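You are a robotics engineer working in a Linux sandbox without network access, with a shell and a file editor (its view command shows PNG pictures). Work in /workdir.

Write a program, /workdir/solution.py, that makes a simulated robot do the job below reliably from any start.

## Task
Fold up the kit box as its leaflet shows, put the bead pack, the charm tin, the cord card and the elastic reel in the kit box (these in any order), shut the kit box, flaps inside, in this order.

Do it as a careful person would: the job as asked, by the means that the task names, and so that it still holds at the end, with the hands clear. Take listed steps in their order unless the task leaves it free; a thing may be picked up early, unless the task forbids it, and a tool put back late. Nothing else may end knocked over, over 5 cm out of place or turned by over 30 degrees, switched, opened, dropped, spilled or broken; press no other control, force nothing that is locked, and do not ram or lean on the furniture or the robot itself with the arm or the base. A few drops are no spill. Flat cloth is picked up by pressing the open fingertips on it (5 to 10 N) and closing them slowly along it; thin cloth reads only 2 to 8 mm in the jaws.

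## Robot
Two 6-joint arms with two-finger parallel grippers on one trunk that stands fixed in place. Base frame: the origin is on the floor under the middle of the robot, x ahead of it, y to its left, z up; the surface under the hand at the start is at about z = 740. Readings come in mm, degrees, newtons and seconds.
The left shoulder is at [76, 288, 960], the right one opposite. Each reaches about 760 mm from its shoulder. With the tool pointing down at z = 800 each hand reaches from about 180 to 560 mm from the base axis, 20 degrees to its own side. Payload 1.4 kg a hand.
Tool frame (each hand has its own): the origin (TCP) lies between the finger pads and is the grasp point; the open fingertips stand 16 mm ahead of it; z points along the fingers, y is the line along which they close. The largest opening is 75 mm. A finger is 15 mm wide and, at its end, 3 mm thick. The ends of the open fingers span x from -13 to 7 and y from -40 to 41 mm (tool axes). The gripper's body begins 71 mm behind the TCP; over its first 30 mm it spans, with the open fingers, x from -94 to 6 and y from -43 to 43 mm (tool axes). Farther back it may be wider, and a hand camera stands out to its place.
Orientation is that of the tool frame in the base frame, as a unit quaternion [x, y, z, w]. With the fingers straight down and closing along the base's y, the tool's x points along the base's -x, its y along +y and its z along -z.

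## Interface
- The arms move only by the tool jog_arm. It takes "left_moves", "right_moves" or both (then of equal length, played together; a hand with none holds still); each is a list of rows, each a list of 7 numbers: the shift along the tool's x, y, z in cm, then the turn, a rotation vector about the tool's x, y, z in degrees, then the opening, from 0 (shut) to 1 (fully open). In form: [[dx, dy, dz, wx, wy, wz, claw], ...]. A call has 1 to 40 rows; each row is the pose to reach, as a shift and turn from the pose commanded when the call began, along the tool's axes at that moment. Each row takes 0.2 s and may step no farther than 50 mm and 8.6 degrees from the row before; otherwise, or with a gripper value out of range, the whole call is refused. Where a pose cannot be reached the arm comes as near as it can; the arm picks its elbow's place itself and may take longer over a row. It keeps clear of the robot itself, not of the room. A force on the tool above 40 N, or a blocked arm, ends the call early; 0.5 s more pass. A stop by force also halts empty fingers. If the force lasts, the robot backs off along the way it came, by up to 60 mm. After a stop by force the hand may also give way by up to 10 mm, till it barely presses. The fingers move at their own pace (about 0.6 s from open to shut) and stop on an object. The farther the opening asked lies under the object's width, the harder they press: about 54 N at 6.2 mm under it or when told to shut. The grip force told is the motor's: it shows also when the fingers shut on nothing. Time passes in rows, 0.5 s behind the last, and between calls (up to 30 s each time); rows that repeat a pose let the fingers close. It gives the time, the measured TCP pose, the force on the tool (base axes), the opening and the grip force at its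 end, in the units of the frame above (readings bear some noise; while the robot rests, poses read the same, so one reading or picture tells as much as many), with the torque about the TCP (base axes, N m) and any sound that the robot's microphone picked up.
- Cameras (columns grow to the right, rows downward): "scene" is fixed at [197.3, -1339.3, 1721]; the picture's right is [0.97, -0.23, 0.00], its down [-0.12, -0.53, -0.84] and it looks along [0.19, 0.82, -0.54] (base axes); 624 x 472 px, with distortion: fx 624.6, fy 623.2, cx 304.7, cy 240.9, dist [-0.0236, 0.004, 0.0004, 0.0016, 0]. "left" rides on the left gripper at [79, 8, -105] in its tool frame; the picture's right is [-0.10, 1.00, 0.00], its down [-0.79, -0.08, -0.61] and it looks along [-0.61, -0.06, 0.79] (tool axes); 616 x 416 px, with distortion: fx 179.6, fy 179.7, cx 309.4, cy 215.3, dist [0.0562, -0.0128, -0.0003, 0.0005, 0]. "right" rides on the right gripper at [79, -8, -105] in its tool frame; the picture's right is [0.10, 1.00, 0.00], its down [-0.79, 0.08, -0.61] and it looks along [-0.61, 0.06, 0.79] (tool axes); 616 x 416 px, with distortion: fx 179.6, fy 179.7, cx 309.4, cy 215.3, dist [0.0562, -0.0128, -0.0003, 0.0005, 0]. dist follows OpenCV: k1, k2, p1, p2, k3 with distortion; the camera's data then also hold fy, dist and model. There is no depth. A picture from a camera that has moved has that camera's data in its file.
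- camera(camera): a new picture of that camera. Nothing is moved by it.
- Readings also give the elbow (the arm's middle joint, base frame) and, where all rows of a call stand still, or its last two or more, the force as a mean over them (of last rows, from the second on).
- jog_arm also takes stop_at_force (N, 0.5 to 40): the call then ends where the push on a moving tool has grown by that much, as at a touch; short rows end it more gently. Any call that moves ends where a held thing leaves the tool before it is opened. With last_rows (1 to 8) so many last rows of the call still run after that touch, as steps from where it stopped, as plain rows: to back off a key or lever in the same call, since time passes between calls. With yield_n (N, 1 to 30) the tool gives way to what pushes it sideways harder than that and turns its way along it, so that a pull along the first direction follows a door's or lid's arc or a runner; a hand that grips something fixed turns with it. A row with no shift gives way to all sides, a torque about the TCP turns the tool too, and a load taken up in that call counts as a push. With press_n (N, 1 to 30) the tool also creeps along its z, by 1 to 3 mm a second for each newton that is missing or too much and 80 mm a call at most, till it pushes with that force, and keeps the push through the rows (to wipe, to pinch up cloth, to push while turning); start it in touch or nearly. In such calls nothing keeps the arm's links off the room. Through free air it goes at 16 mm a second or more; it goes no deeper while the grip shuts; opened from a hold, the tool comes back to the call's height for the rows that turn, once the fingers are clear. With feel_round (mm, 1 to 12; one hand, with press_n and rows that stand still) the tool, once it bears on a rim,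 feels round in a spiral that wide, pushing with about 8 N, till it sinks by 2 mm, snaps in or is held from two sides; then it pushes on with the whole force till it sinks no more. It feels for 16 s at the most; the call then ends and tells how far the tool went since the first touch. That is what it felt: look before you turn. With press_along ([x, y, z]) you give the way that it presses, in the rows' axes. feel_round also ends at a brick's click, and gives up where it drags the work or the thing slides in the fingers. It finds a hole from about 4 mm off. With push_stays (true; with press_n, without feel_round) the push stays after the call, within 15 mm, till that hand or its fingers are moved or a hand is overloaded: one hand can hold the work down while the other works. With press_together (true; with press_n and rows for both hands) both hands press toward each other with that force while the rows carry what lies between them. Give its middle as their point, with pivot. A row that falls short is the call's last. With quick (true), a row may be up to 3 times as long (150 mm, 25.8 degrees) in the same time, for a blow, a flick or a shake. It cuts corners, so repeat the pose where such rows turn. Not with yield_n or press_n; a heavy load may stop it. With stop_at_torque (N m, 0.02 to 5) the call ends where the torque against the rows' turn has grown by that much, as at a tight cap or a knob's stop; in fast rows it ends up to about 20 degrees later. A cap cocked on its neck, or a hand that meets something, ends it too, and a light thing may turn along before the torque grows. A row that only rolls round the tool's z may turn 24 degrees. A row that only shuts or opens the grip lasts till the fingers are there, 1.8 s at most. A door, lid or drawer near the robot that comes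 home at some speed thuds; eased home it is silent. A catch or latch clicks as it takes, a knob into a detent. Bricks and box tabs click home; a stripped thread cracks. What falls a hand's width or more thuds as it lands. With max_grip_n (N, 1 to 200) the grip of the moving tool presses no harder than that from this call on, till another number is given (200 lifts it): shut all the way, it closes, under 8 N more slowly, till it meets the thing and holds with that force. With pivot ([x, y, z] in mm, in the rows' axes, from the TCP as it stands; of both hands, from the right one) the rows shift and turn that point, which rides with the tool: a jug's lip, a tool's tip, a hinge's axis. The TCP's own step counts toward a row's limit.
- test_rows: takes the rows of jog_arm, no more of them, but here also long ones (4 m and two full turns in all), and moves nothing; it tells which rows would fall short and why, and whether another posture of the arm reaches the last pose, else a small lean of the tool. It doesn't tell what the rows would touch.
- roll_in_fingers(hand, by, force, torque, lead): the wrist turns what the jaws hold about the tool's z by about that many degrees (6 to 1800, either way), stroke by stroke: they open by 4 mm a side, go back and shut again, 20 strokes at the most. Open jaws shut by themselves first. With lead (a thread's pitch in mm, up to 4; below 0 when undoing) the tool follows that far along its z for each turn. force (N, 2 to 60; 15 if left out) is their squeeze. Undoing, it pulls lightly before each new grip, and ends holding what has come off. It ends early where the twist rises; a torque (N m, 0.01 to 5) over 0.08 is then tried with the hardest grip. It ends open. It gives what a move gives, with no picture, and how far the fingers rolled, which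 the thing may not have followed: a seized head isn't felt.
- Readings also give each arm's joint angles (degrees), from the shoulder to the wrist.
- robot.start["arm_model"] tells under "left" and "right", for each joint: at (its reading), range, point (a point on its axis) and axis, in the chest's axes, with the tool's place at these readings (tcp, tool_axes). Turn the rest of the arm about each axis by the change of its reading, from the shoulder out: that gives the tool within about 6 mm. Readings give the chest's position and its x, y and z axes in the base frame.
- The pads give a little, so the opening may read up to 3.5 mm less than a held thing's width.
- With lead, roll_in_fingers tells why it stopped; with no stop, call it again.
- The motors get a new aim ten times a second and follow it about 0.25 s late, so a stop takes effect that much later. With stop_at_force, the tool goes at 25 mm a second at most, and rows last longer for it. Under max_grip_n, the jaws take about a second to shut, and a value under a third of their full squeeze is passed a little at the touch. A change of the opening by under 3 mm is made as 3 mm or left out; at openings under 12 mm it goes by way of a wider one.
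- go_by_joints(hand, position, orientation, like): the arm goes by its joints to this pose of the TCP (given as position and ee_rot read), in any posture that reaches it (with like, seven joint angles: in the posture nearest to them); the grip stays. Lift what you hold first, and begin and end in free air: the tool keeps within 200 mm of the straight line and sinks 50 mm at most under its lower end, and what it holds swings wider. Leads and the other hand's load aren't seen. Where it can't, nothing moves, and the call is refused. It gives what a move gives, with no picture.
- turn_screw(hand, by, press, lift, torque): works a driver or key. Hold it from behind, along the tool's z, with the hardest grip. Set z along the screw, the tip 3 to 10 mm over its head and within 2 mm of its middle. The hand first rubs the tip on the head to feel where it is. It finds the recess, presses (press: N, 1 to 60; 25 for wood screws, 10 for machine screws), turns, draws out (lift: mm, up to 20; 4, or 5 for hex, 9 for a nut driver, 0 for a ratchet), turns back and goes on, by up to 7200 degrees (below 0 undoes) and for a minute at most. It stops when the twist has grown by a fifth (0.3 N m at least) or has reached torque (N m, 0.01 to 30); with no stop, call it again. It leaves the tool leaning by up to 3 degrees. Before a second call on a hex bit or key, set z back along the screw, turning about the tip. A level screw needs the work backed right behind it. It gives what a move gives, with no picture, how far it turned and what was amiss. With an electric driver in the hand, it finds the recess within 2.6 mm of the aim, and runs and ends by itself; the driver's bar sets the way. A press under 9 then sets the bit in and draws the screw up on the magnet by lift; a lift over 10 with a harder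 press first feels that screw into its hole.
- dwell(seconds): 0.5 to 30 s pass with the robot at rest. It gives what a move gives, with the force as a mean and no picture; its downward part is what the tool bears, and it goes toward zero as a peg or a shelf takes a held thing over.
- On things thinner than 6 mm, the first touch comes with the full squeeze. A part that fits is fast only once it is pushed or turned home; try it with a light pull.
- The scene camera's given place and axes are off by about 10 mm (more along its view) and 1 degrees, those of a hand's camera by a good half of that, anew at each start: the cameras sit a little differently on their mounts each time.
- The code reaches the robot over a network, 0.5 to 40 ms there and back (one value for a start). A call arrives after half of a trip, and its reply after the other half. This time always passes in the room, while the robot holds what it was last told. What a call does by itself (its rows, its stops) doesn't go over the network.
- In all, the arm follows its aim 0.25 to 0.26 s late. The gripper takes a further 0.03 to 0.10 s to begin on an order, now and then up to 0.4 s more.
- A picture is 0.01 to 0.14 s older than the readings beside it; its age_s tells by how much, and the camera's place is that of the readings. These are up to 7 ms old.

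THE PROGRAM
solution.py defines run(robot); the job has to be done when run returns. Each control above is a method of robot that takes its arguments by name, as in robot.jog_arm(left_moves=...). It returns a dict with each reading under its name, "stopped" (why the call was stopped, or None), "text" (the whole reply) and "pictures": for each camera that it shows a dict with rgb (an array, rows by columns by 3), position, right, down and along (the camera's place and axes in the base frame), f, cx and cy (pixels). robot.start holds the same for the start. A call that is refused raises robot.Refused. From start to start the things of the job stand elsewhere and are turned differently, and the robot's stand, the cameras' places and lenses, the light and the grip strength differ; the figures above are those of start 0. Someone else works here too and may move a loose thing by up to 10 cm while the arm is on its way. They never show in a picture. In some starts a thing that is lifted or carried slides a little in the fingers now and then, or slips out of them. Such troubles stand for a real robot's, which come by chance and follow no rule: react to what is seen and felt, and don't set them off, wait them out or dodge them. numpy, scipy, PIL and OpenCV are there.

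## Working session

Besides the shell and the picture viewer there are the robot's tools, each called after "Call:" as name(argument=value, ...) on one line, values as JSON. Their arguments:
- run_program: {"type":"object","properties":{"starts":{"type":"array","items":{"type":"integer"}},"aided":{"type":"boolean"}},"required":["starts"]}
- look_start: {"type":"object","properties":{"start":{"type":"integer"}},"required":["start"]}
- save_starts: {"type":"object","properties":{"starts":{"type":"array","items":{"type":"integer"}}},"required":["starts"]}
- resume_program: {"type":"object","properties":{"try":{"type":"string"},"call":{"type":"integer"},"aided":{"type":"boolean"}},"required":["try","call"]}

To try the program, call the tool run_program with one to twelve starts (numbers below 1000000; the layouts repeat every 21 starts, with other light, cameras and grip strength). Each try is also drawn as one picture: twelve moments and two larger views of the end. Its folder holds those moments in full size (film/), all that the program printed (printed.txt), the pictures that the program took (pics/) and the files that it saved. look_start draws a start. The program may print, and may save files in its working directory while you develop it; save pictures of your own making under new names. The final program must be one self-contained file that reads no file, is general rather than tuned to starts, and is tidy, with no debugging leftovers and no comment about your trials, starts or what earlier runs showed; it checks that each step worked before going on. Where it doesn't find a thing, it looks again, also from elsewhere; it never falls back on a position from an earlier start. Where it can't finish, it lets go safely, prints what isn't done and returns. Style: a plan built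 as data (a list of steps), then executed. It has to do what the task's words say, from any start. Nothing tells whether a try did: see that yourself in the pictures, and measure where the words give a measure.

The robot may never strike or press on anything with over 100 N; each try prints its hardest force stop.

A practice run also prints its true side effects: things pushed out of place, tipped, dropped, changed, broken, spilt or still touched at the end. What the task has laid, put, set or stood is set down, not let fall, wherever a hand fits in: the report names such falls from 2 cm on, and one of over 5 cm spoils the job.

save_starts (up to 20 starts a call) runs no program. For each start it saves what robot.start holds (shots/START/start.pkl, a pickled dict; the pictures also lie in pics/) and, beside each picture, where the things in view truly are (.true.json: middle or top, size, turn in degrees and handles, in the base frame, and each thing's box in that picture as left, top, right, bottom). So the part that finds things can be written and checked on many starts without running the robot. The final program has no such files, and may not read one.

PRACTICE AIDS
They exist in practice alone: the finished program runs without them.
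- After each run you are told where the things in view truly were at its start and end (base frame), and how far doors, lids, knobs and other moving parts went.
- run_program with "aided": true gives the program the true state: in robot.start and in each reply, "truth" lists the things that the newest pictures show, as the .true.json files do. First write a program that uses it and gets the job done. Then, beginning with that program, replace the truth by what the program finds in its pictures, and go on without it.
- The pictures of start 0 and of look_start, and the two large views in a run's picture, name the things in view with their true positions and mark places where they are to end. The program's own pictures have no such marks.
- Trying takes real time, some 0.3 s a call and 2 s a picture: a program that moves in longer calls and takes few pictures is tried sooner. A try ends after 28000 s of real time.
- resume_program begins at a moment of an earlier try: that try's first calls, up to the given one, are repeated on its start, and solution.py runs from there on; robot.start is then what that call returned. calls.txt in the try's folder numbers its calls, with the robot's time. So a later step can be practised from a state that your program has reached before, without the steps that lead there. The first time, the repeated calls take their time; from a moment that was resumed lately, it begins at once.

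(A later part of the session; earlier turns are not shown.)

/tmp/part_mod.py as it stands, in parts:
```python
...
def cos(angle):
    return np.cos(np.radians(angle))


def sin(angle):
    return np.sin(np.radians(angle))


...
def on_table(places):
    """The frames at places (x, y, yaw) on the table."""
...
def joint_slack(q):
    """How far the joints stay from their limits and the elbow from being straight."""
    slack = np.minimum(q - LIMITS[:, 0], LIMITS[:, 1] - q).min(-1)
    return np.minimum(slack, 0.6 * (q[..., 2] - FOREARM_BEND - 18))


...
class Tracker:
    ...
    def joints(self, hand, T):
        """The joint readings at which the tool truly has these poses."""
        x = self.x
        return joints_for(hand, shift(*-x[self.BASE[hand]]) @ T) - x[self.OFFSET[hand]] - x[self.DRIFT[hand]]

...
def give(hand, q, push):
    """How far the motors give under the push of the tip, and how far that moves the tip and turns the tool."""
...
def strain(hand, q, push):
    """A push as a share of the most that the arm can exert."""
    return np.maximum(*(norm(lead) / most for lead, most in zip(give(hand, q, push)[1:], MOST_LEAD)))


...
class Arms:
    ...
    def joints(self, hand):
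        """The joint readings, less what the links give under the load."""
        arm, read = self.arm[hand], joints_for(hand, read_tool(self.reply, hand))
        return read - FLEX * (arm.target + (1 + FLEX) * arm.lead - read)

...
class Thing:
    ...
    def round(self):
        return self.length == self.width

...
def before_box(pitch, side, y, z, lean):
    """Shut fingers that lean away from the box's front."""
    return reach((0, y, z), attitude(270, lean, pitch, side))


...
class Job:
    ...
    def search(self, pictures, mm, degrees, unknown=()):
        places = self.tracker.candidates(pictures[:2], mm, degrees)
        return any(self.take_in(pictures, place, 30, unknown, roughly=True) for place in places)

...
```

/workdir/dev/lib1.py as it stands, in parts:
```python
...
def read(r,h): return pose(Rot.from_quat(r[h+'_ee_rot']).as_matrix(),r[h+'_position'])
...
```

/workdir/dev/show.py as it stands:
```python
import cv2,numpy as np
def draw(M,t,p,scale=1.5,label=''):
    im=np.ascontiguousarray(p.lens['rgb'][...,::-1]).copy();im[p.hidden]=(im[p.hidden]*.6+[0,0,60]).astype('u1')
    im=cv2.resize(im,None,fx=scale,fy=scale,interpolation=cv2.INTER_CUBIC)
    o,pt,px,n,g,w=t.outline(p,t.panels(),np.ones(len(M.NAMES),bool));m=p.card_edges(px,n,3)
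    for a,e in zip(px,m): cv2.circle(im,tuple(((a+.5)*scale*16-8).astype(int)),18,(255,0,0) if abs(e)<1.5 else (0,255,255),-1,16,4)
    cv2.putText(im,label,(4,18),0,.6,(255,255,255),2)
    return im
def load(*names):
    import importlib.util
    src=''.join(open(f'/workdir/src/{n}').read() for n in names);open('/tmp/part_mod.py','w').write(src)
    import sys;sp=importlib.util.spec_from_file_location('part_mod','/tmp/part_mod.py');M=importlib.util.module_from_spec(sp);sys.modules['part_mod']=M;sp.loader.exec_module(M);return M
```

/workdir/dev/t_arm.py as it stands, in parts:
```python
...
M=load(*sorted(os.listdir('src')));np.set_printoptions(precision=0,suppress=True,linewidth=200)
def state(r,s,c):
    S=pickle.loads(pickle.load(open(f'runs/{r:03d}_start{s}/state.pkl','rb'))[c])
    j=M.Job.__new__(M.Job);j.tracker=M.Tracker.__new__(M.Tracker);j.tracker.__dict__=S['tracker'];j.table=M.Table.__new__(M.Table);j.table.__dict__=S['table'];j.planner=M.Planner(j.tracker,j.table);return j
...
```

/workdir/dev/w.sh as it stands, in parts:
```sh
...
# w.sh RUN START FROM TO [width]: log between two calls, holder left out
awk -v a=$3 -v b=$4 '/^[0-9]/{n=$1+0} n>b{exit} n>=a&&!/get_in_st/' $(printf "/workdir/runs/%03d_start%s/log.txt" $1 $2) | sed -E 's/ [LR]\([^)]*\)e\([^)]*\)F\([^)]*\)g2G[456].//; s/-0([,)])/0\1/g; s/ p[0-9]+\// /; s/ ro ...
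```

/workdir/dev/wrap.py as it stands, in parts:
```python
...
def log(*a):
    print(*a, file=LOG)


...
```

```bash
cd /workdir && sed -n '/== 15/,$p' runs/079_start141/log.txt | grep -v "get_in_st\|p2139\|p2140\|p2141\|approach" | awk '/p2142/{l=$0; next} {if(l){print l; l=""} print}' | sed -E 's/ MOVED [^)]*\)//g; s/\/steer//; s/-0([,)])/0\1/g' | cut -c1-135 | awk '/team@514/{p=1} p{print}' | head -100
```

```text
   team@514 [('l', [28, 1]), ('r', [10, -1])] margin 10
   look@518 ok n2 fit44,67 place(360,138,-14) off(-2,-2,0;0.2)
524 p2142/follow L(-2,9,75)e(-2,-3,-1)F(0,-1,-1) R(-2,-45,45)e(-2,0,2)F(0,0,-9) lw=96 bw=84 lid=70 rw=94
525 p2143 L(-4,7,69)e(-4,-3,-3)F(0,-1,-2) R(-1,-46,46)e(-1,-1,-2) lid=74
526 p2144 L(-4,7,69)e(-4,-3,-3)F(0,-1,-2) R(-2,-50,52)e(-2,-3,-2)F(0,0,0) flap=35
527 p2144 L(-3,9,69)e(-3,-1,-3)F(0,0,-1) R(-2,-50,52)e(-2,-3,-2)F(0,1,0)
528 p2145 L(-3,9,69)e(-3,-1,-3)F(0,0,-1) R(2,-89,64)e(2,9,5)F(0,1,0) flap=38
529 p2146 L(0,8,68)e(0,0,0)F(0,0,0) R(0,-97,55)e(0,-3,-4)F(0,0,-1)
530 p2146 L(0,8,68)e(0,0,0)F(0,0,0) R(0,-95,56)e(0,-1,-3)F(0,0,0)
531 p2148 L(0,8,68)e(0,0,-1)F(0,0,0) R(2,-76,61)e(2,2,2)F(0,0,1)
532 p2148 L(0,8,68)e(0,0,-1)F(0,0,0) R(1,-75,55)e(1,-3,-1)F(0,0,0) flap=45
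533 p2148 L(0,8,68)e(0,0,-1)F(0,0,0) R(1,-73,50)e(1,-7,-3)F(0,1,0) flap=54
534 p2148 L(0,8,68)e(0,0,0)F(0,0,0) R(1,-70,46)e(1,-10,-5)F(0,1,1) flap=63
535 p2148 L(1,9,68)e(1,0,0)F(0,0,0) R(1,-67,44)e(1,-12,-6)F(0,2,2) flap=68
536 p2150 L(4,12,73)e(4,4,4)F(0,0,1) R(4,-58,49)e(4,-8,-2)F(0,4,3) lid=71 flap=82 box(4,2,0;0;t0)
537 p2150 L(4,12,73)e(4,4,5)F(0,-1,-1) R(4,-56,49)e(4,-6,-2)F(0,5,4) flap=85 box(4,2,0;0;t0)
538 p2150 L(4,12,74)e(4,4,5)F(0,-2,-2) R(4,-55,50)e(4,-5,-1)F(0,5,4) box(4,2,0;0;t0)
539 p2150 L(5,12,74)e(5,4,6)F(0,-3,-4) R(4,-55,50)e(4,-5,-1)F(-1,6,4) box(4,2,0;0;t0)
540 p2150 L(5,12,74)e(5,4,6)F(0,-4,-5) R(4,-55,50)e(4,-5,-1)F(-1,6,4) flap=87 box(4,2,0;0;t0)
541 p2150 L(5,12,74)e(5,4,6)F(-1,-5,-7) R(4,-55,50)e(4,-5,-1)F(-1,6,4) box(4,2,0;0;t0)
542 p2155 L(5,9,72)e(5,2,7)F(-1,-6,-8) R(2,-58,47)e(2,-7,-4)F(-1,6,4) bw=86 box(4,2,0;0;t0)
543 p2155 L(3,4,65)e(3,-1,5)F(-1,-6,-11) R(-1,-56,48)e(-1,-5,-3)F(-1,6,4) bw=90 wt=84 iw=95 lid=74 flap=95 box(4,2,0;0;t0)
544 p2158 L(-1,-5,64)e(-1,-10,4)F(-1,-6,-11) R(0,-83,52)e(0,-3,-4) bw=85 lid=78 flap=88 box(0,-10,0;-2;t0)
545 p2159 L(1,-6,64)e(1,-10,14)F(0,-2,-4) box(1,-12,0;-2;t0)
546 p2160 L(2,-6,64)e(2,-9,17)F(0,0,-8) box(1,-12,0;-2;t0)
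547 p2160 L(2,-4,62)e(2,-7,15)F(0,2,-13) box(1,-12,0;-2;t0)
548 p2160 L(2,-4,63)e(2,-8,16)F(0,4,-13) box(1,-12,0;-2;t0)
549 p2161/ease L(2,-7,65)e(0,-3,2) box(1,-12,0;-2;t0)
550 review/rise L(3,-8,104)e(1,-1,0) R(3,-84,103)e(2,-1,-1) box(1,-12,0;-2;t0)
   look@552 BAD n2 fit21,64 place(360,138,-14) 
   look@552 ok n2 fit46,65 place(372,121,-15) off(-14,1,0;-0.0)
   scanned bw=94(85) lid=72(78)
   FAILED the lid stands open
553 let_go L(-10,5,105)e(2,0,1) R(-10,-71,102)e(0,0,0)
554 let_go/rise L(-10,4,131)e(1,-1,2) R(-10,-72,129)e(0,-1,0)
   look@558 ok n2 fit37,67 place(372,121,-15) off(0,0,0;-0.2)
   scanned bw=94(85) lid=72(78)
   team@558 [('l', [15, 1]), ('r', [20, -1])] margin 9
   look@561 ok n2 fit77,105 place(368,123,-16) off(5,-1,0;0.3)
565 p2142/follow L(-6,16,68)e(-6,-2,-4)F(0,-1,-2) R(0,-44,47)e(0,1,4)F(0,1,-8) box(1,13,0;2;t0)
566 p2143 L(-5,15,67)e(-5,-1,-5)F(0,-1,-2) R(1,-44,50)e(1,1,2) flap=82 box(1,17,0;3;t0)
567 p2144 L(-5,16,67)e(-5,-1,-5)F(0,-1,-1) R(0,-48,53)e(0,-1,-1)F(0,0,0) flap=65 box(0,21,0;3;t0)
568 p2144 L(2,13,72)e(2,-4,0)F(0,-1,0) R(0,-48,54)e(0,-1,0)F(0,0,0) box(0,21,0;3;t0)
569 p2145 L(4,14,72)e(4,-3,0)F(0,-1,0) R(-2,-102,56)e(-2,-4,-3)F(0,0,0) lid=76 flap=51 box(0,21,0;3;t0)
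570 p2146 L(3,10,68)e(3,-1,0)F(0,0,0) R(0,-94,59)e(0,0,0)F(0,0,1) lid=78 box(0,21,0;3;t0)
571 p2146 L(3,10,67)e(3,-1,0)F(0,0,0) R(0,-94,59)e(0,0,0)F(0,0,0) box(0,21,0;3;t0)
572 p2148 L(3,11,67)e(3,-1,-1)F(0,0,0) R(0,-77,60)e(0,1,1)F(0,0,0) box(0,21,0;3;t0)
573 p2148 L(2,11,67)e(2,-1,-1)F(0,0,1) R(0,-71,56)e(0,1,0)F(0,0,0) box(0,21,0;3;t0)
574 p2148 L(1,11,67)e(1,-1,-1)F(0,1,1) R(0,-67,52)e(0,-1,-1)F(0,0,0) box(0,21,0;3;t0)
575 p2148 L(0,12,67)e(0,0,-1)F(0,1,1) R(1,-60,52)e(1,0,1)F(0,0,0) box(0,21,0;3;t0)
576 p2148 L(0,12,67)e(0,0,-1)F(0,1,2) R(1,-57,50)e(1,-2,0)F(0,0,0) box(0,21,0;3;t0)
577 p2150 L(-1,12,68)e(-1,0,0)F(0,1,2) R(0,-55,48)e(0,-5,-3)F(0,0,0) flap=55 box(0,22,0;3;t0)
578 p2150 L(-1,12,68)e(-1,0,0)F(0,1,2) R(0,-54,49)e(0,-4,-2)F(0,1,1) box(0,22,0;3;t0)
579 p2150 L(-1,12,68)e(-1,0,0)F(0,1,2) R(1,-54,49)e(1,-4,-2)F(0,1,1) box(0,22,0;3;t0)
580 p2150 L(-1,12,68)e(-1,0,0)F(0,1,2) R(1,-53,49)e(1,-3,-2)F(0,2,2) box(1,22,0;3;t0)
581 p2150 L(-1,12,69)e(-1,0,1)F(0,1,2) R(1,-52,50)e(1,-2,-1)F(0,2,2) flap=56 box(1,23,0;3;t0)
582 p2155 L(0,11,68)e(0,4,3)F(0,1,2) R(1,-53,49)e(1,-2,-2)F(0,2,3) box(1,23,0;3;t0)
583 p2155 L(0,10,67)e(0,5,6)F(0,0,1) R(1,-54,48)e(1,-3,-3)F(0,2,3) lid=80 flap=51 box(1,23,0;3;t0)
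584 p2155 L(0,10,64)e(0,5,6)F(0,-1,-1) R(2,-59,46)e(2,-8,-5)F(0,3,4) lid=82 flap=41 box(1,23,0;3;t0)
585 p2155 L(0,9,62)e(0,5,6)F(0,-2,-3) R(2,-61,47)e(2,-10,-4)F(0,3,5) flap=33 box(1,23,0;3;t0)
586 p2158 L(-2,1,55)e(-2,-3,-1)F(0,-2,-3) R(-3,-82,54)e(-3,-2,-2) bw=91 lid=84 flap=40 box(1,23,0;3;t0)
587 p2159 L(-2,1,53)e(-2,-2,3)F(0,-2,-4) flap=31 box(1,23,0;3;t0)
588 p2160 L(-2,1,52)e(-2,-2,5)F(0,-1,-5) lid=86 flap=24 box(1,23,0;3;t0)
589 p2160 L(-1,2,51)e(-1,-1,4)F(0,-1,-6) flap=22 box(1,23,0;3;t0)
590 p2160 L(-1,2,51)e(-1,-1,4)F(0,-1,-8) flap=19 box(1,23,0;3;t0)
591 p2161/ease L(-2,0,54)e(0,-2,3) flap=32 box(1,22,0;3;t0)
592 review/rise L(2,-1,105)e(3,-1,1) R(-3,-84,104)e(0,-2,0) bw=82 lid=65 flap=38 box(1,21,0;2;t0)
   look@594 BAD n2 fit1,70 place(368,123,-16) 
   look@594 BAD n2 fit77,144 place(368,123,-16) 
   look@594 BAD n2 fit76,144 place(368,123,-16) 
   look@594 BAD n2 fit77,144 place(368,123,-16) 
   look@594 BAD n2 fit78,143 place(368,123,-16) 
595 view/travel L(-18,106,156)e(-1,-1,-4)g75 R(73,-286,162)e(1,-2,2)g75 bw=51 lid=51 flap=49 box(1,21,0;2;t0)
   look@597 BAD n2 fit2,109 place(368,123,-16) 
   look@597 BAD n2 fit33,110 place(368,123,-16) 
   look@597 BAD n2 fit8,143 place(368,123,-16) 
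   look@597 BAD n2 fit37,113 place(368,123,-16) 
   look@597 BAD n2 fit33,113 place(368,123,-16) 
598 view/travel L(77,86,117)e(-3,-6,7)g75 R(112,-141,119)e(-2,-3,-1)g75 lid=69 box(58,35,0;-7;t0)
   look@600 BAD n2 fit0,63 place(368,123,-16) 
   look@600 BAD n2 fit9,88 place(368,123,-16) 
   look@600 BAD n2 fit45,97 place(368,123,-16) 
   look@600 BAD n2 fit0,99 place(368,123,-16) 
   look@600 BAD n2 fit19,87 place(368,123,-16) 
601 view/travel L(48,72,151)e(38,-10,31)g74 R(124,-218,110)e(-1,0,0)g75 lid=71 rbe=96 flap=81 box(-6,52,0;-6;t0)
   look@603 BAD n2 fit0,50 place(368,123,-16) 
   look@603 BAD n2 fit16,47 place(368,123,-16) 
   look@603 BAD n2 fit9,57 place(368,123,-16) 
   look@603 BAD n2 fit1,39 place(368,123,-16) 
   look@603 BAD n2 fit5,49 place(368,123,-16) 
604 view/travel L(46,62,118)e(-1,0,-2)g75 R(99,-235,138)e(-1,0,-2)g75 bw=56 lid=62 rbe=89 flap=49 box(-7,52,0;-6;t0)
   look@606 BAD n2 fit0,95 place(368,123,-16) 
   look@606 BAD n2 fit40,89 place(368,123,-16) 
   look@606 BAD n2 fit21,87 place(368,123,-16) 
   look@606 BAD n2 fit34,85 place(368,123,-16) 
   look@606 BAD n2 fit27,81 place(368,123,-16) 
   FAILED the box is not to be seen
607 let_go L(46,63,117)e(0,1,-1)g75 R(99,-235,138)e(0,0,0)g75 box(-7,52,0;-6;t0)
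   look@611 BAD n2 fit0,92 place(368,123,-16) 
   look@611 BAD n2 fit32,89 place(368,123,-16) 
```

```bash
cd /workdir && cat > dev/t_fold.py <<'EOF'
import re,sys,glob
run=sys.argv[1]; steps=sys.argv[2:]
for f in sorted(glob.glob(f'runs/{run}_*/log.txt')):
    txt=open(f).read()
    for st in steps:
        m=re.search(rf'== {st} .*?(?=\n== |\Z)',txt,re.S)
        if not m: continue
        key={'0':'LS','1':'RS','7':'flap','8':'lw','9':'rw'}[st]
        out=[];mx=0;e=''
        for l in m.group(0).split('\n'):
            a=re.search(rf' {key}=(-?\d+)',l)
            if 'scanned' in l:
                out.append(f"[{e} max{mx} -> {l.split('=')[1]}]"); mx=0
            elif a and int(a.group(1))>mx and 'stroke' in l:
                mx=int(a.group(1)); ee=re.search(r'e\(([^)]*)\)(F\([^)]*\))?(g\d+)?(G\d+)?',l); e=f"e({ee.group(1)}){ee.group(3) or ''}{ee.group(4) or ''}"
            if 'FAILED' in l: out.append('FAIL')
        print(f.split('/')[1][-3:],key,*out)
EOF
python3 dev/t_fold.py 079 7 8 9 | sort -k2,2 -s; python3 dev/t_fold.py 073 7 | sort -k2,2 -s
```

```text
126 flap [e(-1,-1,0)g59G9 max55 -> 24(24)] [e(-2,-4,-2)g41 max103 -> 57(56)]
128 flap [e(-4,0,2)g58G9 max58 -> 24(26)] [e(-2,-6,-1)g41 max106 -> 60(60)]
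133 flap [e(0,-2,5)g60G9 max57 -> 24(26)] [e(-2,-1,4)g39 max107 -> 60(58)]
134 flap [e(-3,-1,2)g59G9 max59 -> 24(27)] [e(-3,-6,-1)g41 max104 -> 57(57)]
135 flap [e(-2,1,1)g57G9 max57 -> 24(25)] [e(0,-6,-2)g39 max110 -> 60(60)]
136 flap [e(1,1,4)g67G10 max25 -> 18(16)] [e(1,-2,3)g48 max87 -> 45(44)]
137 flap [e(-1,0,0)g57G8 max57 -> 21(25)] [e(0,-8,-4)g39 max106 -> 60(60)]
140 flap [e(-1,-2,-0)g60G9 max56 -> 24(25)] [e(0,-1,-0)g39 max103 -> 57(56)]
141 flap [e(1,0,2)g67G15 max27 -> 18(16)] [e(-3,-4,-1)g47 max94 -> 48(47)]
126 lw [e(-3,1,-1)g55G8 max57 -> 27(26)] [e(-5,-1,-0)g12 max161 -> 99(96)]
128 lw [e(-2,-2,2)g55G8 max56 -> 21(25)] [e(1,-2,4)g12 max165 -> 99(99)]
133 lw [e(-2,4,2)g57G8 max59 -> 30(28)] [e(-1,4,3)g14 max162 -> 102(97)]
134 lw FAIL [ max0 -> 3(0)] FAIL [ max0 -> 6(0)] FAIL [ max0 -> 3(0)] FAIL FAIL
135 lw [e(-4,0,-1)g54G7 max59 -> 27(28)] [e(-4,-3,-0)g12 max163 -> 96(97)]
136 lw [e(4,5,3)g56 max6 -> 12(6)] [e(-2,7,4)g53G6 max62 -> 30(29)] [e(-1,3,5)g13 max163 -> 96(97)]
137 lw [e(-2,-5,1)g55G8 max55 -> 18(24)] [e(1,-1,-0)g47 max85 -> 42(43)] [e(1,-3,2)g13 max164 -> 99(98)]
140 lw [e(-4,0,-2)g53 max54 -> 21(24)] [e(-11,1,1)g13 max142 -> 90(85)]
141 lw [e(-2,7,4)g55G8 max56 -> 24(25)] [e(-3,7,3)g11 max164 -> 99(98)]
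126 rw [e(1,2,1)g55G9 max58 -> 27(27)] [e(-3,2,2)g14 max163 -> 99(98)]
128 rw [e(2,-3,2)g56G10 max56 -> 21(25)] [e(1,-4,3)g11 max166 -> 99(98)]
133 rw [e(-1,-1,2)g60G10 max59 -> 24(27)] [e(-3,2,2)g14 max165 -> 99(99)]
135 rw [e(3,5,1)g55G9 max56 -> 24(25)] [e(-1,5,2)g12 max166 -> 102(99)]
136 rw [e(0,2,3)g66G12 max28 -> 12(11)] [e(0,3,3)g55G6 max67 -> 30(32)] [e(0,2,4)g14 max162 -> 99(97)]
137 rw [e(3,-2,0)g56G7 max58 -> 24(26)] [e(1,-2,1)g13 max162 -> 99(97)]
140 rw [e(0,3,2)g57G9 max58 -> 27(26)] [e(-1,6,3)g12 max164 -> 96(98)]
141 rw [e(-1,2,2)g68G14 max27 -> 12(11)] [e(-3,3,2)g53G6 max72 -> 33(35)] [e(-1,2,3)g14 max162 -> 96(96)]
106 flap [e(0,-1,-1)g65G11 max24 -> 21(20)] [e(-2,1,0)g39 max102 -> 57(56)]
108 flap [e(0,2,0)g56G8 max55 -> 21(25)] [e(0,2,1)g38 max106 -> 57(58)]
110 flap [e(2,0,4)g59G8 max58 -> 24(26)] [e(1,0,4)g38 max107 -> 60(58)]
111 flap [e(2,1,5)g58G8 max57 -> 24(25)] [e(0,-2,2)g40 max101 -> 57(56)]
118 flap [e(2,2,1)g63G13 max29 -> 9(12)] [e(2,4,1)g50 max67 -> 33(32)] [e(2,4,3)g41G1 max96 -> 54(53)]
121 flap [e(-5,-1,-2)g58 max4 -> 9(4)] [e(-5,2,-1)g67G8 max30 -> 12(10)] [e(-5,4,-1)g51G7 max63 -> 33(30)] [e(-6,-1,-1)g41 max99 -> 57(54)]
122 flap [e(-1,1,1)g57G9 max54 -> 24(24)] [e(-1,-5,-1)g40 max103 -> 57(57)]
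124 flap [e(-2,1,0)g65G8 max26 -> 12(14)] [e(-2,2,-1)g52G3 max71 -> 36(35)] [e(-2,-1,0)g42 max105 -> 57(57)]
```

```bash
cd /workdir && cat > dev/t_shut.py <<'EOF'
import re,sys,glob,numpy as np
c=lambda a:np.cos(np.radians(a)); s=lambda a:np.sin(np.radians(a))
for f in sorted(sum((glob.glob(f'runs/{r}_*/log.txt') for r in sys.argv[1:]),[])):
    ang={}; on=False; out=[]
    for l in open(f):
        if 'scanned' not in l and '== end' not in l:
            for k,v in re.findall(r' (bw|lid|flap)=(-?\d+)',l): ang[k]=int(v)
        if l.startswith('== 15'): on=True
        m=re.search(r'R\(([^)]*)\)e\(([^)]*)\)F\(([^)]*)\)',l)
        if on and m and 'steer' in l and ang['flap']>66 and '!!' not in l:
            p=np.array(eval(m.group(1))); F=eval(m.group(3))
            b=re.search(r'box\(([^;]*);',l); by=eval(b.group(1))[1] if b else 0
            a=ang['bw']; t=a+ang['lid']; u=t+ang['flap']
            y=64+43*c(a)+118*c(t)+35*c(u)-1.5+by; z=1.5+43*s(a)+118*s(t)+35*s(u)
            if z>50 and p[1]>-70: out.append(f"{p[1]-y:+.0f}/{F[1]}N")
        if on and ('review' in l) and out:
            print(f.split('/')[1],*out); out=[]
EOF
python3 dev/t_shut.py 072 073 079 | cut -c1-200
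```

```text
073_start106 +1/2N +1/3N +0/4N -0/4N -0/4N -0/4N
073_start108 +0/1N +1/2N +1/3N +1/4N -0/4N
073_start118 +3/3N +3/4N +1/5N +1/5N +1/5N
073_start124 -0/2N +1/3N -1/4N -1/4N -1/5N -1/5N
079_start126 +1/1N +1/2N +1/3N +2/4N +2/5N +1/5N
079_start128 -1/1N +1/2N -2/3N -1/4N -1/4N
079_start133 +5/1N +4/2N +5/3N +5/4N +5/4N +3/4N
079_start135 +1/2N +1/2N +1/2N
079_start137 +2/1N +3/2N +2/4N +1/4N +1/4N
079_start140 -9/5N -13/3N -14/3N -10/3N -8/3N -10/2N -11/2N -13/1N -13/2N
079_start140 +19/1N +16/0N -8/0N -8/1N -5/2N -4/2N -3/2N -3/1N -3/1N -3/1N -4/1N
079_start140 +15/0N +15/0N -5/0N -7/0N -7/1N -8/2N -8/4N -7/5N -2/4N -2/3N -0/2N -2/1N -4/0N -5/1N -5/1N
079_start140 +16/0N +14/-1N -11/0N -8/1N -8/2N -8/2N -8/2N -8/2N -8/1N -8/1N -8/1N
079_start141 +1/3N +3/4N +1/5N +1/5N +1/5N +1/5N +1/5N +0/4N
079_start141 -0/2N -1/4N -1/5N +0/5N +0/6N -1/6N -1/6N -2/6N
079_start141 -9/2N -9/3N -9/4N -7/5N -7/5N -9/5N
```

```bash
cd /workdir && cat src/f_planner.py && cat dev/ed.py && cat dev/t_arm.py | head -30
```

```text
# ---------------------------------------------------------------- choosing how and where to work

ENOUGH, AMPLE = 4.0, 11.0       # margins, in degrees of a joint or mm of room
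TRUNK = 185.0                   # the robot's body ends behind this x


@dataclass(eq=False)
class Part:
    """One way for a hand to do its part of a step: a function that gives its poses, and the telling ones."""
    hand: str
    stroke: object
    poses: np.ndarray
    cost: float = 0.0
    gap: float = 0.0
    push: object = None     # the force that it has to exert


def parts(hand, stroke, keys, *options, gap=0.0, push=None):
    """A part for each choice of the stroke's leading arguments; values that are listed later cost more."""
    found = []
    for choice in itertools.product(*map(enumerate, options)):
        ranks, values = zip(*choice)
        bound = partial(stroke, *values)
        found.append(Part(hand, bound, np.array([bound(*key) for key in keys]), 0.4 * sum(ranks), gap, push))
    return found


def card_points(angles, without=()):
    """Points on the card in the box frame, but for some panels."""
    owners, points = np.r_[RIM_OWNER, FACE_OWNER], np.vstack([RIM_POINT, FACE_POINT])
    keep = ~np.isin(owners, [NAMES.index(name) for name in without])
    return carried(np.array(list(fold(angles).values())), owners[keep], points[keep])


def clear_of(points, options, room=3.0):
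    """Those parts in which the hand stays off the table and off those points that stand up from it."""
    def gap_to(part, T):
        local, balls = apply(inverse(T), points[points[:, 2] > 8]), BALLS[part.hand][:-3]
        x, y, back = local[:, 0], abs(local[:, 1]), APEX[2] - local[:, 2]
        fingers = np.max([x - 7, 0.73 * (-x - 0.93 * back), y - part.gap / 2 - 3 - 0.23 * back, -back, back - 87], 0)
        body = norm(local[:, None] - balls[:, :3]) - balls[:, 3]
        return np.r_[fingers, body.ravel(), apply(T, balls[:, :3])[:, 2] - balls[:, 3]].min()

    return [part for part in options if min(gap_to(part, T) for T in part.poses) > room]


def pairs(firsts, seconds, room=12.0):
    """Those pairs of parts in which the two hands stay apart."""
    def apart(a, b):
        left, right = (a, b) if a.hand == "left" else (b, a)
        return min(hands_apart(*poses) for poses in zip(*np.broadcast_arrays(left.poses, right.poses)))

    return [(a, b) for a in firsts for b in seconds if apart(a, b) > room]


def in_batches(function, places):
    """Rate many places a few at a time, which saves memory."""
    return np.concatenate([function(places[k:k + 500]) for k in range(0, len(places), 500)], -1)


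class Planner:
    """Rates teams of parts at places of the box, and finds the way to a better place."""
    STEP = np.array([15.0, 15.0, 7.5])

    def __init__(self, tracker, table):
        self.tracker, self.table = tracker, table

    def margin(self, part, frames, but=None):
        """How far a part stays from the arm's limits and from knocking into things, at each frame."""
        T = frames[:, None] @ part.poses
        q = self.tracker.joints(part.hand, T)
        margin = joint_slack(q).min(1)
        near = margin > -5
        balls = np.vstack([BALLS[part.hand], [[*(APEX + side * part.gap / 2 * Y), 5] for side in (-1, 1)]])
        centres = balls[:, :3] @ T[near, :, :3, :3].swapaxes(-1, -2) + T[near, :, None, :3, 3]
        room = np.minimum(self.table.room(centres, but), centres[..., 0] - TRUNK) - balls[:, 3]
        support = np.where(centres[..., 2] < TABLE + 4, self.table.from_edge(centres) - 10, AMPLE)
        margin[near] = np.minimum(margin[near], np.minimum(room, support).min((1, 2)))
        if part.push is not None:
            push = (frames[near, :3, :3] @ part.push)[:, None]
            load = strain(part.hand, q[near], push)
            lead = (1 + FLEX) * give(part.hand, q[near], push / np.maximum(load, 1)[..., None])[0]
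            room = links(part.hand, q[near] + lead)[..., -2:, 0] - BULK[-2:] - TRUNK + 12
            margin[near] = np.min([margin[near], 30 * (1.25 - load.max(1)), room.min((1, 2))], 0)
        return np.minimum(margin, AMPLE) - part.cost

    def sweep(self, part, frames):
        """The arm's links at each frame and pose, both where they are and where they are told to be in order to push."""
        q = self.tracker.joints(part.hand, frames[:, None] @ part.poses)
        lead = 0 if part.push is None else give(part.hand, q, (frames[:, :3, :3] @ part.push)[:, None])[0]
        return links(part.hand, np.stack([q, q + lead], 1))

    def rate(self, teams, places):
        """The margin of each team at each place."""
        frames = on_table(np.reshape(places, (-1, 3)))
        margins = {part: self.margin(part, frames) for part in {part for team in teams for part in team}}
        sweeps = {part: self.sweep(part, frames) for part in margins if len(teams[0]) > 1}
        rated = np.array([np.min([margins[part] for part in team], 0) for team in teams], "f4")
        for team, row in zip(teams, rated):
            row -= 0.05 * sum(part.cost for part in team)
            if sweeps:
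                apart = arms_apart(*(sweeps[part][row > -3] for part in team))
                row[row > -3] = np.minimum(row[row > -3], apart.min((1, 2), initial=np.inf) / 3)
        return rated

    def best(self, teams, places):
        """The margin of the best team at each place."""
        return in_batches(lambda some: self.rate(teams, some).max(0), places)

    def choose(self, teams):
        """The best team where the box is now, and its margin."""
        margins = self.rate(teams, self.tracker.place)[:, 0]
        return teams[margins.argmax()], margins.max()

    def freedom(self, places):
        """How far the box stays from things, and its floor from tipping over the table's edge."""
        frames = on_table(places)
        outline = card_points(self.tracker.angles)[:len(RIM_POINT):5]
        world = np.vstack([outline, grid((-96, 96), (-64, 64), [0])]) @ frames[:, :3, :3].swapaxes(1, 2)
        world += frames[:, None, :3, 3]
        return np.minimum(self.table.room(world).min(1) * 0.8, self.table.from_edge(world[:, -4:]).min(1) + 15)

    def route(self, grips, coming):
        """Places along which to slide the box, by any of these grips, to where the coming steps' teams can work."""
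        here = self.tracker.place
        first, last = (np.round((np.array(end) - here) / self.STEP) for end in ((320, -90, -150), (620, 430, 75)))
        ranges = [np.arange(min(a, 0), max(b, 0) + 1) for a, b in zip(first, last)]
        cells = grid(*ranges)
        places, start = here + cells * self.STEP, np.flatnonzero(~cells.any(1))[0]
        freedom = in_batches(self.freedom, places)
        nodes = np.flatnonzero(freedom > min(freedom[start], 6) - 3)
        nodes = nodes[(self.best(grips, places[nodes]) > 1) | (nodes == start)]
        places, freedom, start = places[nodes], freedom[nodes], np.searchsorted(nodes, start)
        a, b = cKDTree(cells[nodes]).query_pairs(1.8, output_type="ndarray").T
        toll = 1 + np.square(np.maximum(24 - freedom, 0) / 4)
        lengths = norm((places[a] - places[b]) * (1, 1, 3)) * (toll[a] + toll[b]) / 2
        costs, before = sparse.csgraph.dijkstra(sparse.coo_matrix((lengths, (a, b)), (len(nodes),) * 2),
                                                False, start, True)
        goals = np.flatnonzero(np.isfinite(costs) & (freedom > min(10, freedom[np.isfinite(costs)].max() - 1)))
        margin = self.best(next(coming), places[goals])
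        keep = margin >= min(ENOUGH + 3, margin.max() - 1)
        goals, margin = goals[keep], margin[keep]
        for teams in coming:
            joint = np.minimum(margin, self.best(teams, places[goals]))
            if joint.max() < ENOUGH + 2:
                break
            goals, margin = goals[joint >= ENOUGH + 2], joint[joint >= ENOUGH + 2]
        path = [goals[np.argmax(50 * margin + 4 * np.minimum(freedom[goals], 30) - costs[goals])]]
        while path[-1] != start:
            path.append(before[path[-1]])
        path = places[path[::-1]]
        path[1:-1] = (path[:-2] + 2 * path[1:-1] + path[2:]) / 4
        return path

    def leg(self, grips, path):
        """The grip that gets farthest along a path, and that much of the path."""
        margins = np.minimum.accumulate(self.rate(grips, path), 1)
        count = max((margins > min(0.5, margins[:, 1].max() - 0.5)).sum(1).max(), 2)
        return grips[margins[:, count - 1].argmax()], path[:count]


def sub(f,a,b,n=1):
    s=open('/workdir/src/'+f).read(); assert s.count(a)>=1,(f,a); open('/workdir/src/'+f,'w').write(s.replace(a,b) if n==0 else s.replace(a,b,n))
def between(f,a,b,new):
    s=open('/workdir/src/'+f).read(); i=s.index(a); j=s.index(b,i); open('/workdir/src/'+f,'w').write(s[:i]+new+s[j:])
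import sys;sys.path.insert(0,'dev')
from show import *
import os,pickle
M=load(*sorted(os.listdir('src')));np.set_printoptions(precision=0,suppress=True,linewidth=200)
def state(r,s,c):
    S=pickle.loads(pickle.load(open(f'runs/{r:03d}_start{s}/state.pkl','rb'))[c])
    j=M.Job.__new__(M.Job);j.tracker=M.Tracker.__new__(M.Tracker);j.tracker.__dict__=S['tracker'];j.table=M.Table.__new__(M.Table);j.table.__dict__=S['table'];j.planner=M.Planner(j.tracker,j.table);return j
if __name__=='__main__':
    j=state(69,3,207);F=M.on_table(j.tracker.place)
    L=F@M.pressing((-35,0),180,32,10,1,45);R=F@M.shift(z=78)@M.on_front_ear('right',10,10,-5)
    for h,T in (('left',L),('right',R)):
        q=j.tracker.joints(h,T);c=M.arm_chain(h,q)[2];print(h,q,c[1:5],M.apply(T,M.BALLS[h][9,:3]))
    print(M.hands_apart(L,R))
    for s,c,a in ((5,104,(0,32,32,-1)),(7,106,(0,32,32,-1))):
        j=state(69,s,c);F=M.on_table(j.tracker.place);T=F@M.pressing((35,0),*a);q=j.tracker.joints('right',T);print(q,M.give('right',q,-10*M.Z),M.strain('right',q,-12*M.Z))
```

```bash
cd /workdir && cat > dev/t_g.py <<'EOF'
from t_arm import *
for r,s,c in ((79,141,462),(79,126,455),(79,135,519),(79,137,500),(79,133,467)):
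    j=state(r,s,c);F=M.on_table(j.tracker.place)
    o=[]
    for p in (10,20,30,40,50):
        T=F@M.before_box(p,-1,-50,51,13);q=j.tracker.joints('right',T)
        f=F[:3,:3]@np.array([0,5,2.])
        o.append(f"p{p}: {5/M.strain('right',q,f):.1f}N sl{M.joint_slack(q):.0f}")
    print(s,j.tracker.place,*o)
    print('   C',np.round(M.give('right',j.tracker.joints('right',F@M.before_box(20,-1,-50,51,13)),F[:3,:3].T)[1]@F[:3,:3],1).tolist())
EOF
cd /workdir && python3 dev/t_g.py; python3 - <<'EOF'
import pickle,glob,numpy as np
np.set_printoptions(precision=0,suppress=True,linewidth=200)
rec=[]
for f in glob.glob('/workdir/runs/079_*/leads.pkl'):
    for r in pickle.load(open(f,'rb')): rec.append((f[-13:-10],*r))
ok=[r for r in rec if not r[2]]
print(len(ok),'ok; max mm',sorted(round(r[5]) for r in ok)[-8:],'deg',sorted(round(r[6],1) for r in ok)[-8:])
for r in rec:
    if r[2] and 'blocked' in r[10]: print(r[0],r[9],r[1],r[3],r[4],round(r[5]),round(r[6],1),np.array(r[7]))
EOF
```

```text
141 [370. 153. -12.] p10: 6.5N sl28 p20: 6.1N sl32 p30: 5.9N sl36 p40: 5.8N sl38 p50: 5.9N sl39
   C [[6.9, 0.6, 1.7], [0.6, 8.3, 3.8], [1.7, 3.8, 4.5]]
126 [386. 124.   1.] p10: 7.9N sl23 p20: 7.2N sl32 p30: 6.7N sl38 p40: 6.4N sl44 p50: 6.2N sl48
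   C [[7.8, 1.0, 2.4], [1.0, 7.3, 2.9], [2.4, 2.9, 4.2]]
135 [428.  -6.  -5.] p10: 8.4N sl36 p20: 7.6N sl44 p30: 7.1N sl50 p40: 6.7N sl51 p50: 6.4N sl44
   C [[7.9, 1.3, 2.9], [1.3, 6.7, 2.6], [2.9, 2.6, 3.7]]
137 [360. 198.  -7.] p10: 6.6N sl16 p20: 6.2N sl23 p30: 5.9N sl28 p40: 5.8N sl31 p50: 5.9N sl33
   C [[7.4, 0.4, 1.9], [0.4, 8.0, 3.9], [1.9, 3.9, 5.2]]
133 [458. 147.  -8.] p10: 7.1N sl7 p20: 6.5N sl18 p30: 6.2N sl26 p40: 6.0N sl31 p50: 6.0N sl35
   C [[7.7, 0.2, 2.5], [0.2, 7.7, 3.6], [2.5, 3.6, 5.7]]
1334 ok; max mm [115, 117, 118, 119, 121, 122, 122, 126] deg [np.float64(17.4), np.float64(17.7), np.float64(17.8), np.float64(18.9), np.float64(19.8), np.float64(19.9), np.float64(20.2), np.float64(20.2)]
140 588 right 2 [ 0. -1. -1. -6. -2.  2.] 39 8.2 [-5. -9. -1.]
140 588 right 2 [ 1. -1. -1. -8. -3.  2.] 48 10.4 [-0. -0.  1.]
140 728 right 2 [ 2. -2. -3. -9. -7.  3.] 86 16.7 [ -4. -12.  -7.]
140 728 right 2 [  2.  -2.  -3. -11.  -7.   3.] 95 18.6 [ 0. -0. -1.]
141 495 right 2 [  1.  -3.  -1. -11.  -3.   2.] 75 15.2 [ -2. -10.  -5.]
141 495 right 2 [  1.  -3.  -2. -13.  -4.   2.] 89 18.2 [-1. -0. -1.]
```

```bash
cd /workdir && for f in runs/079_start{126,128,133,135,137} runs/073_start{106,108,118,124}; do echo -n "${f: -3}: "; tac $f/log.txt | awk '/review\/rise/{exit} {print}' | tac | grep "look@\|scanned\|FAIL" | sed -E 's/ +look@[0-9]+//; s/ place\([^)]*\)//; s/ n2//' | tr -d '\n'; echo; done; echo; for s in 126 128 133 135 136 137 140 141; do echo -n "$s: "; sed -n '/== 11/,/== 15/p' runs/079_start$s/log.txt | grep "look@\|FAIL" | sed -E 's/ +look@([0-9]+)/ \1/; s/ place\([^)]*\)//; s/ off\([^)]*\)//; s/ fit/ /' | tr -d '\n' | cut -c1-700; echo; done
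```

```text
126:  ok fit18,19 off(2,0,0;-0.1) ok fit29,53 off(0,-1,0;-0.0) ok fit11,12 off(0,1,0;0.0) ok fit0,8 off(0,-2,0;0.1)   scanned bw=90(88) lid=92(95)
128:  ok fit58,61 off(2,-1,0;0.3)   scanned bw=90(87) lid=88(93)
133:  ok fit79,79 off(-1,-3,0;0.3)   scanned bw=90(87) lid=88(96)
135:  ok fit59,60 off(3,0,0;1.1)   scanned bw=90(87) lid=88(95)
137:  ok fit70,76 off(1,0,0;-0.2)   scanned bw=90(87) lid=92(95)
106:  ok fit43,63 off(2,-5,0;-0.4)   scanned bw=90(87) lid=92(95)
108:  ok fit76,79 off(1,-1,0;0.6)   scanned bw=90(88) lid=92(93)
118:  ok fit73,76 off(-4,-3,0;0.1)   scanned bw=90(87) lid=92(96)
124:  ok fit69,89 off(-1,1,0;-0.2)   scanned bw=90(87) lid=88(96)

126:  393 ok n1 49,59 412 ok n1 71,81 431 ok n1 152,260 450 ok n1 66,98

128:  416 ok n1 69,106 434 BAD n1 61,122  434 BAD n1 61,122  434 BAD n1 61,121  434 ok n1 31,56   FAILED the box is not where it was 447 BAD n2 3,100  447 ok n2 29,123 464 ok n1 71,87 483 ok n1 60,81 502 ok n1 60,83

133:  405 ok n1 30,44 424 ok n1 37,55 443 ok n1 29,41 462 ok n1 62,109

135:  447 ok n1 181,250 465 BAD n1 30,154  465 ok n1 51,67   FAILED it has been moved 482 ok n2 28,94 495 BAD n1 147,271  495 ok n1 152,271 514 ok n1 60,78

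136:  391 ok n1 105,157 409 BAD n1 88,160  409 BAD n1 86,160  409 ok n1 89,161   FAILED it is gone 424 ok n2 59,97   FAILED it has been moved 436 ok n2 64,95 438 ok n1 127,158 445 ok n1 132,175   FAILED there is no place at which the hands can do it 450 ok n2 72,139   FAILED there is no place at which the hands can do it   FAILED 4 tries did not do it

137:  439 ok n1 72,78 458 ok n1 32,38 477 ok n1 52,67 495 ok n1 40,56

140:  496 ok n1 63,75 515 ok n1 42,57 534 ok n1 173,268 553 BAD n1 54,101  553 BAD n1 12,152  553 BAD n1 0,103  553 ok n1 55,94

141:  396 ok n1 57,67 414 BAD n1 63,148  414 BAD n1 62,148  414 BAD n1 6,165  414 BAD n1 24,49  414 BAD n1 64,148  418 ok n2 129,167 438 ok n1 56,72 457 ok n1 60,103
```

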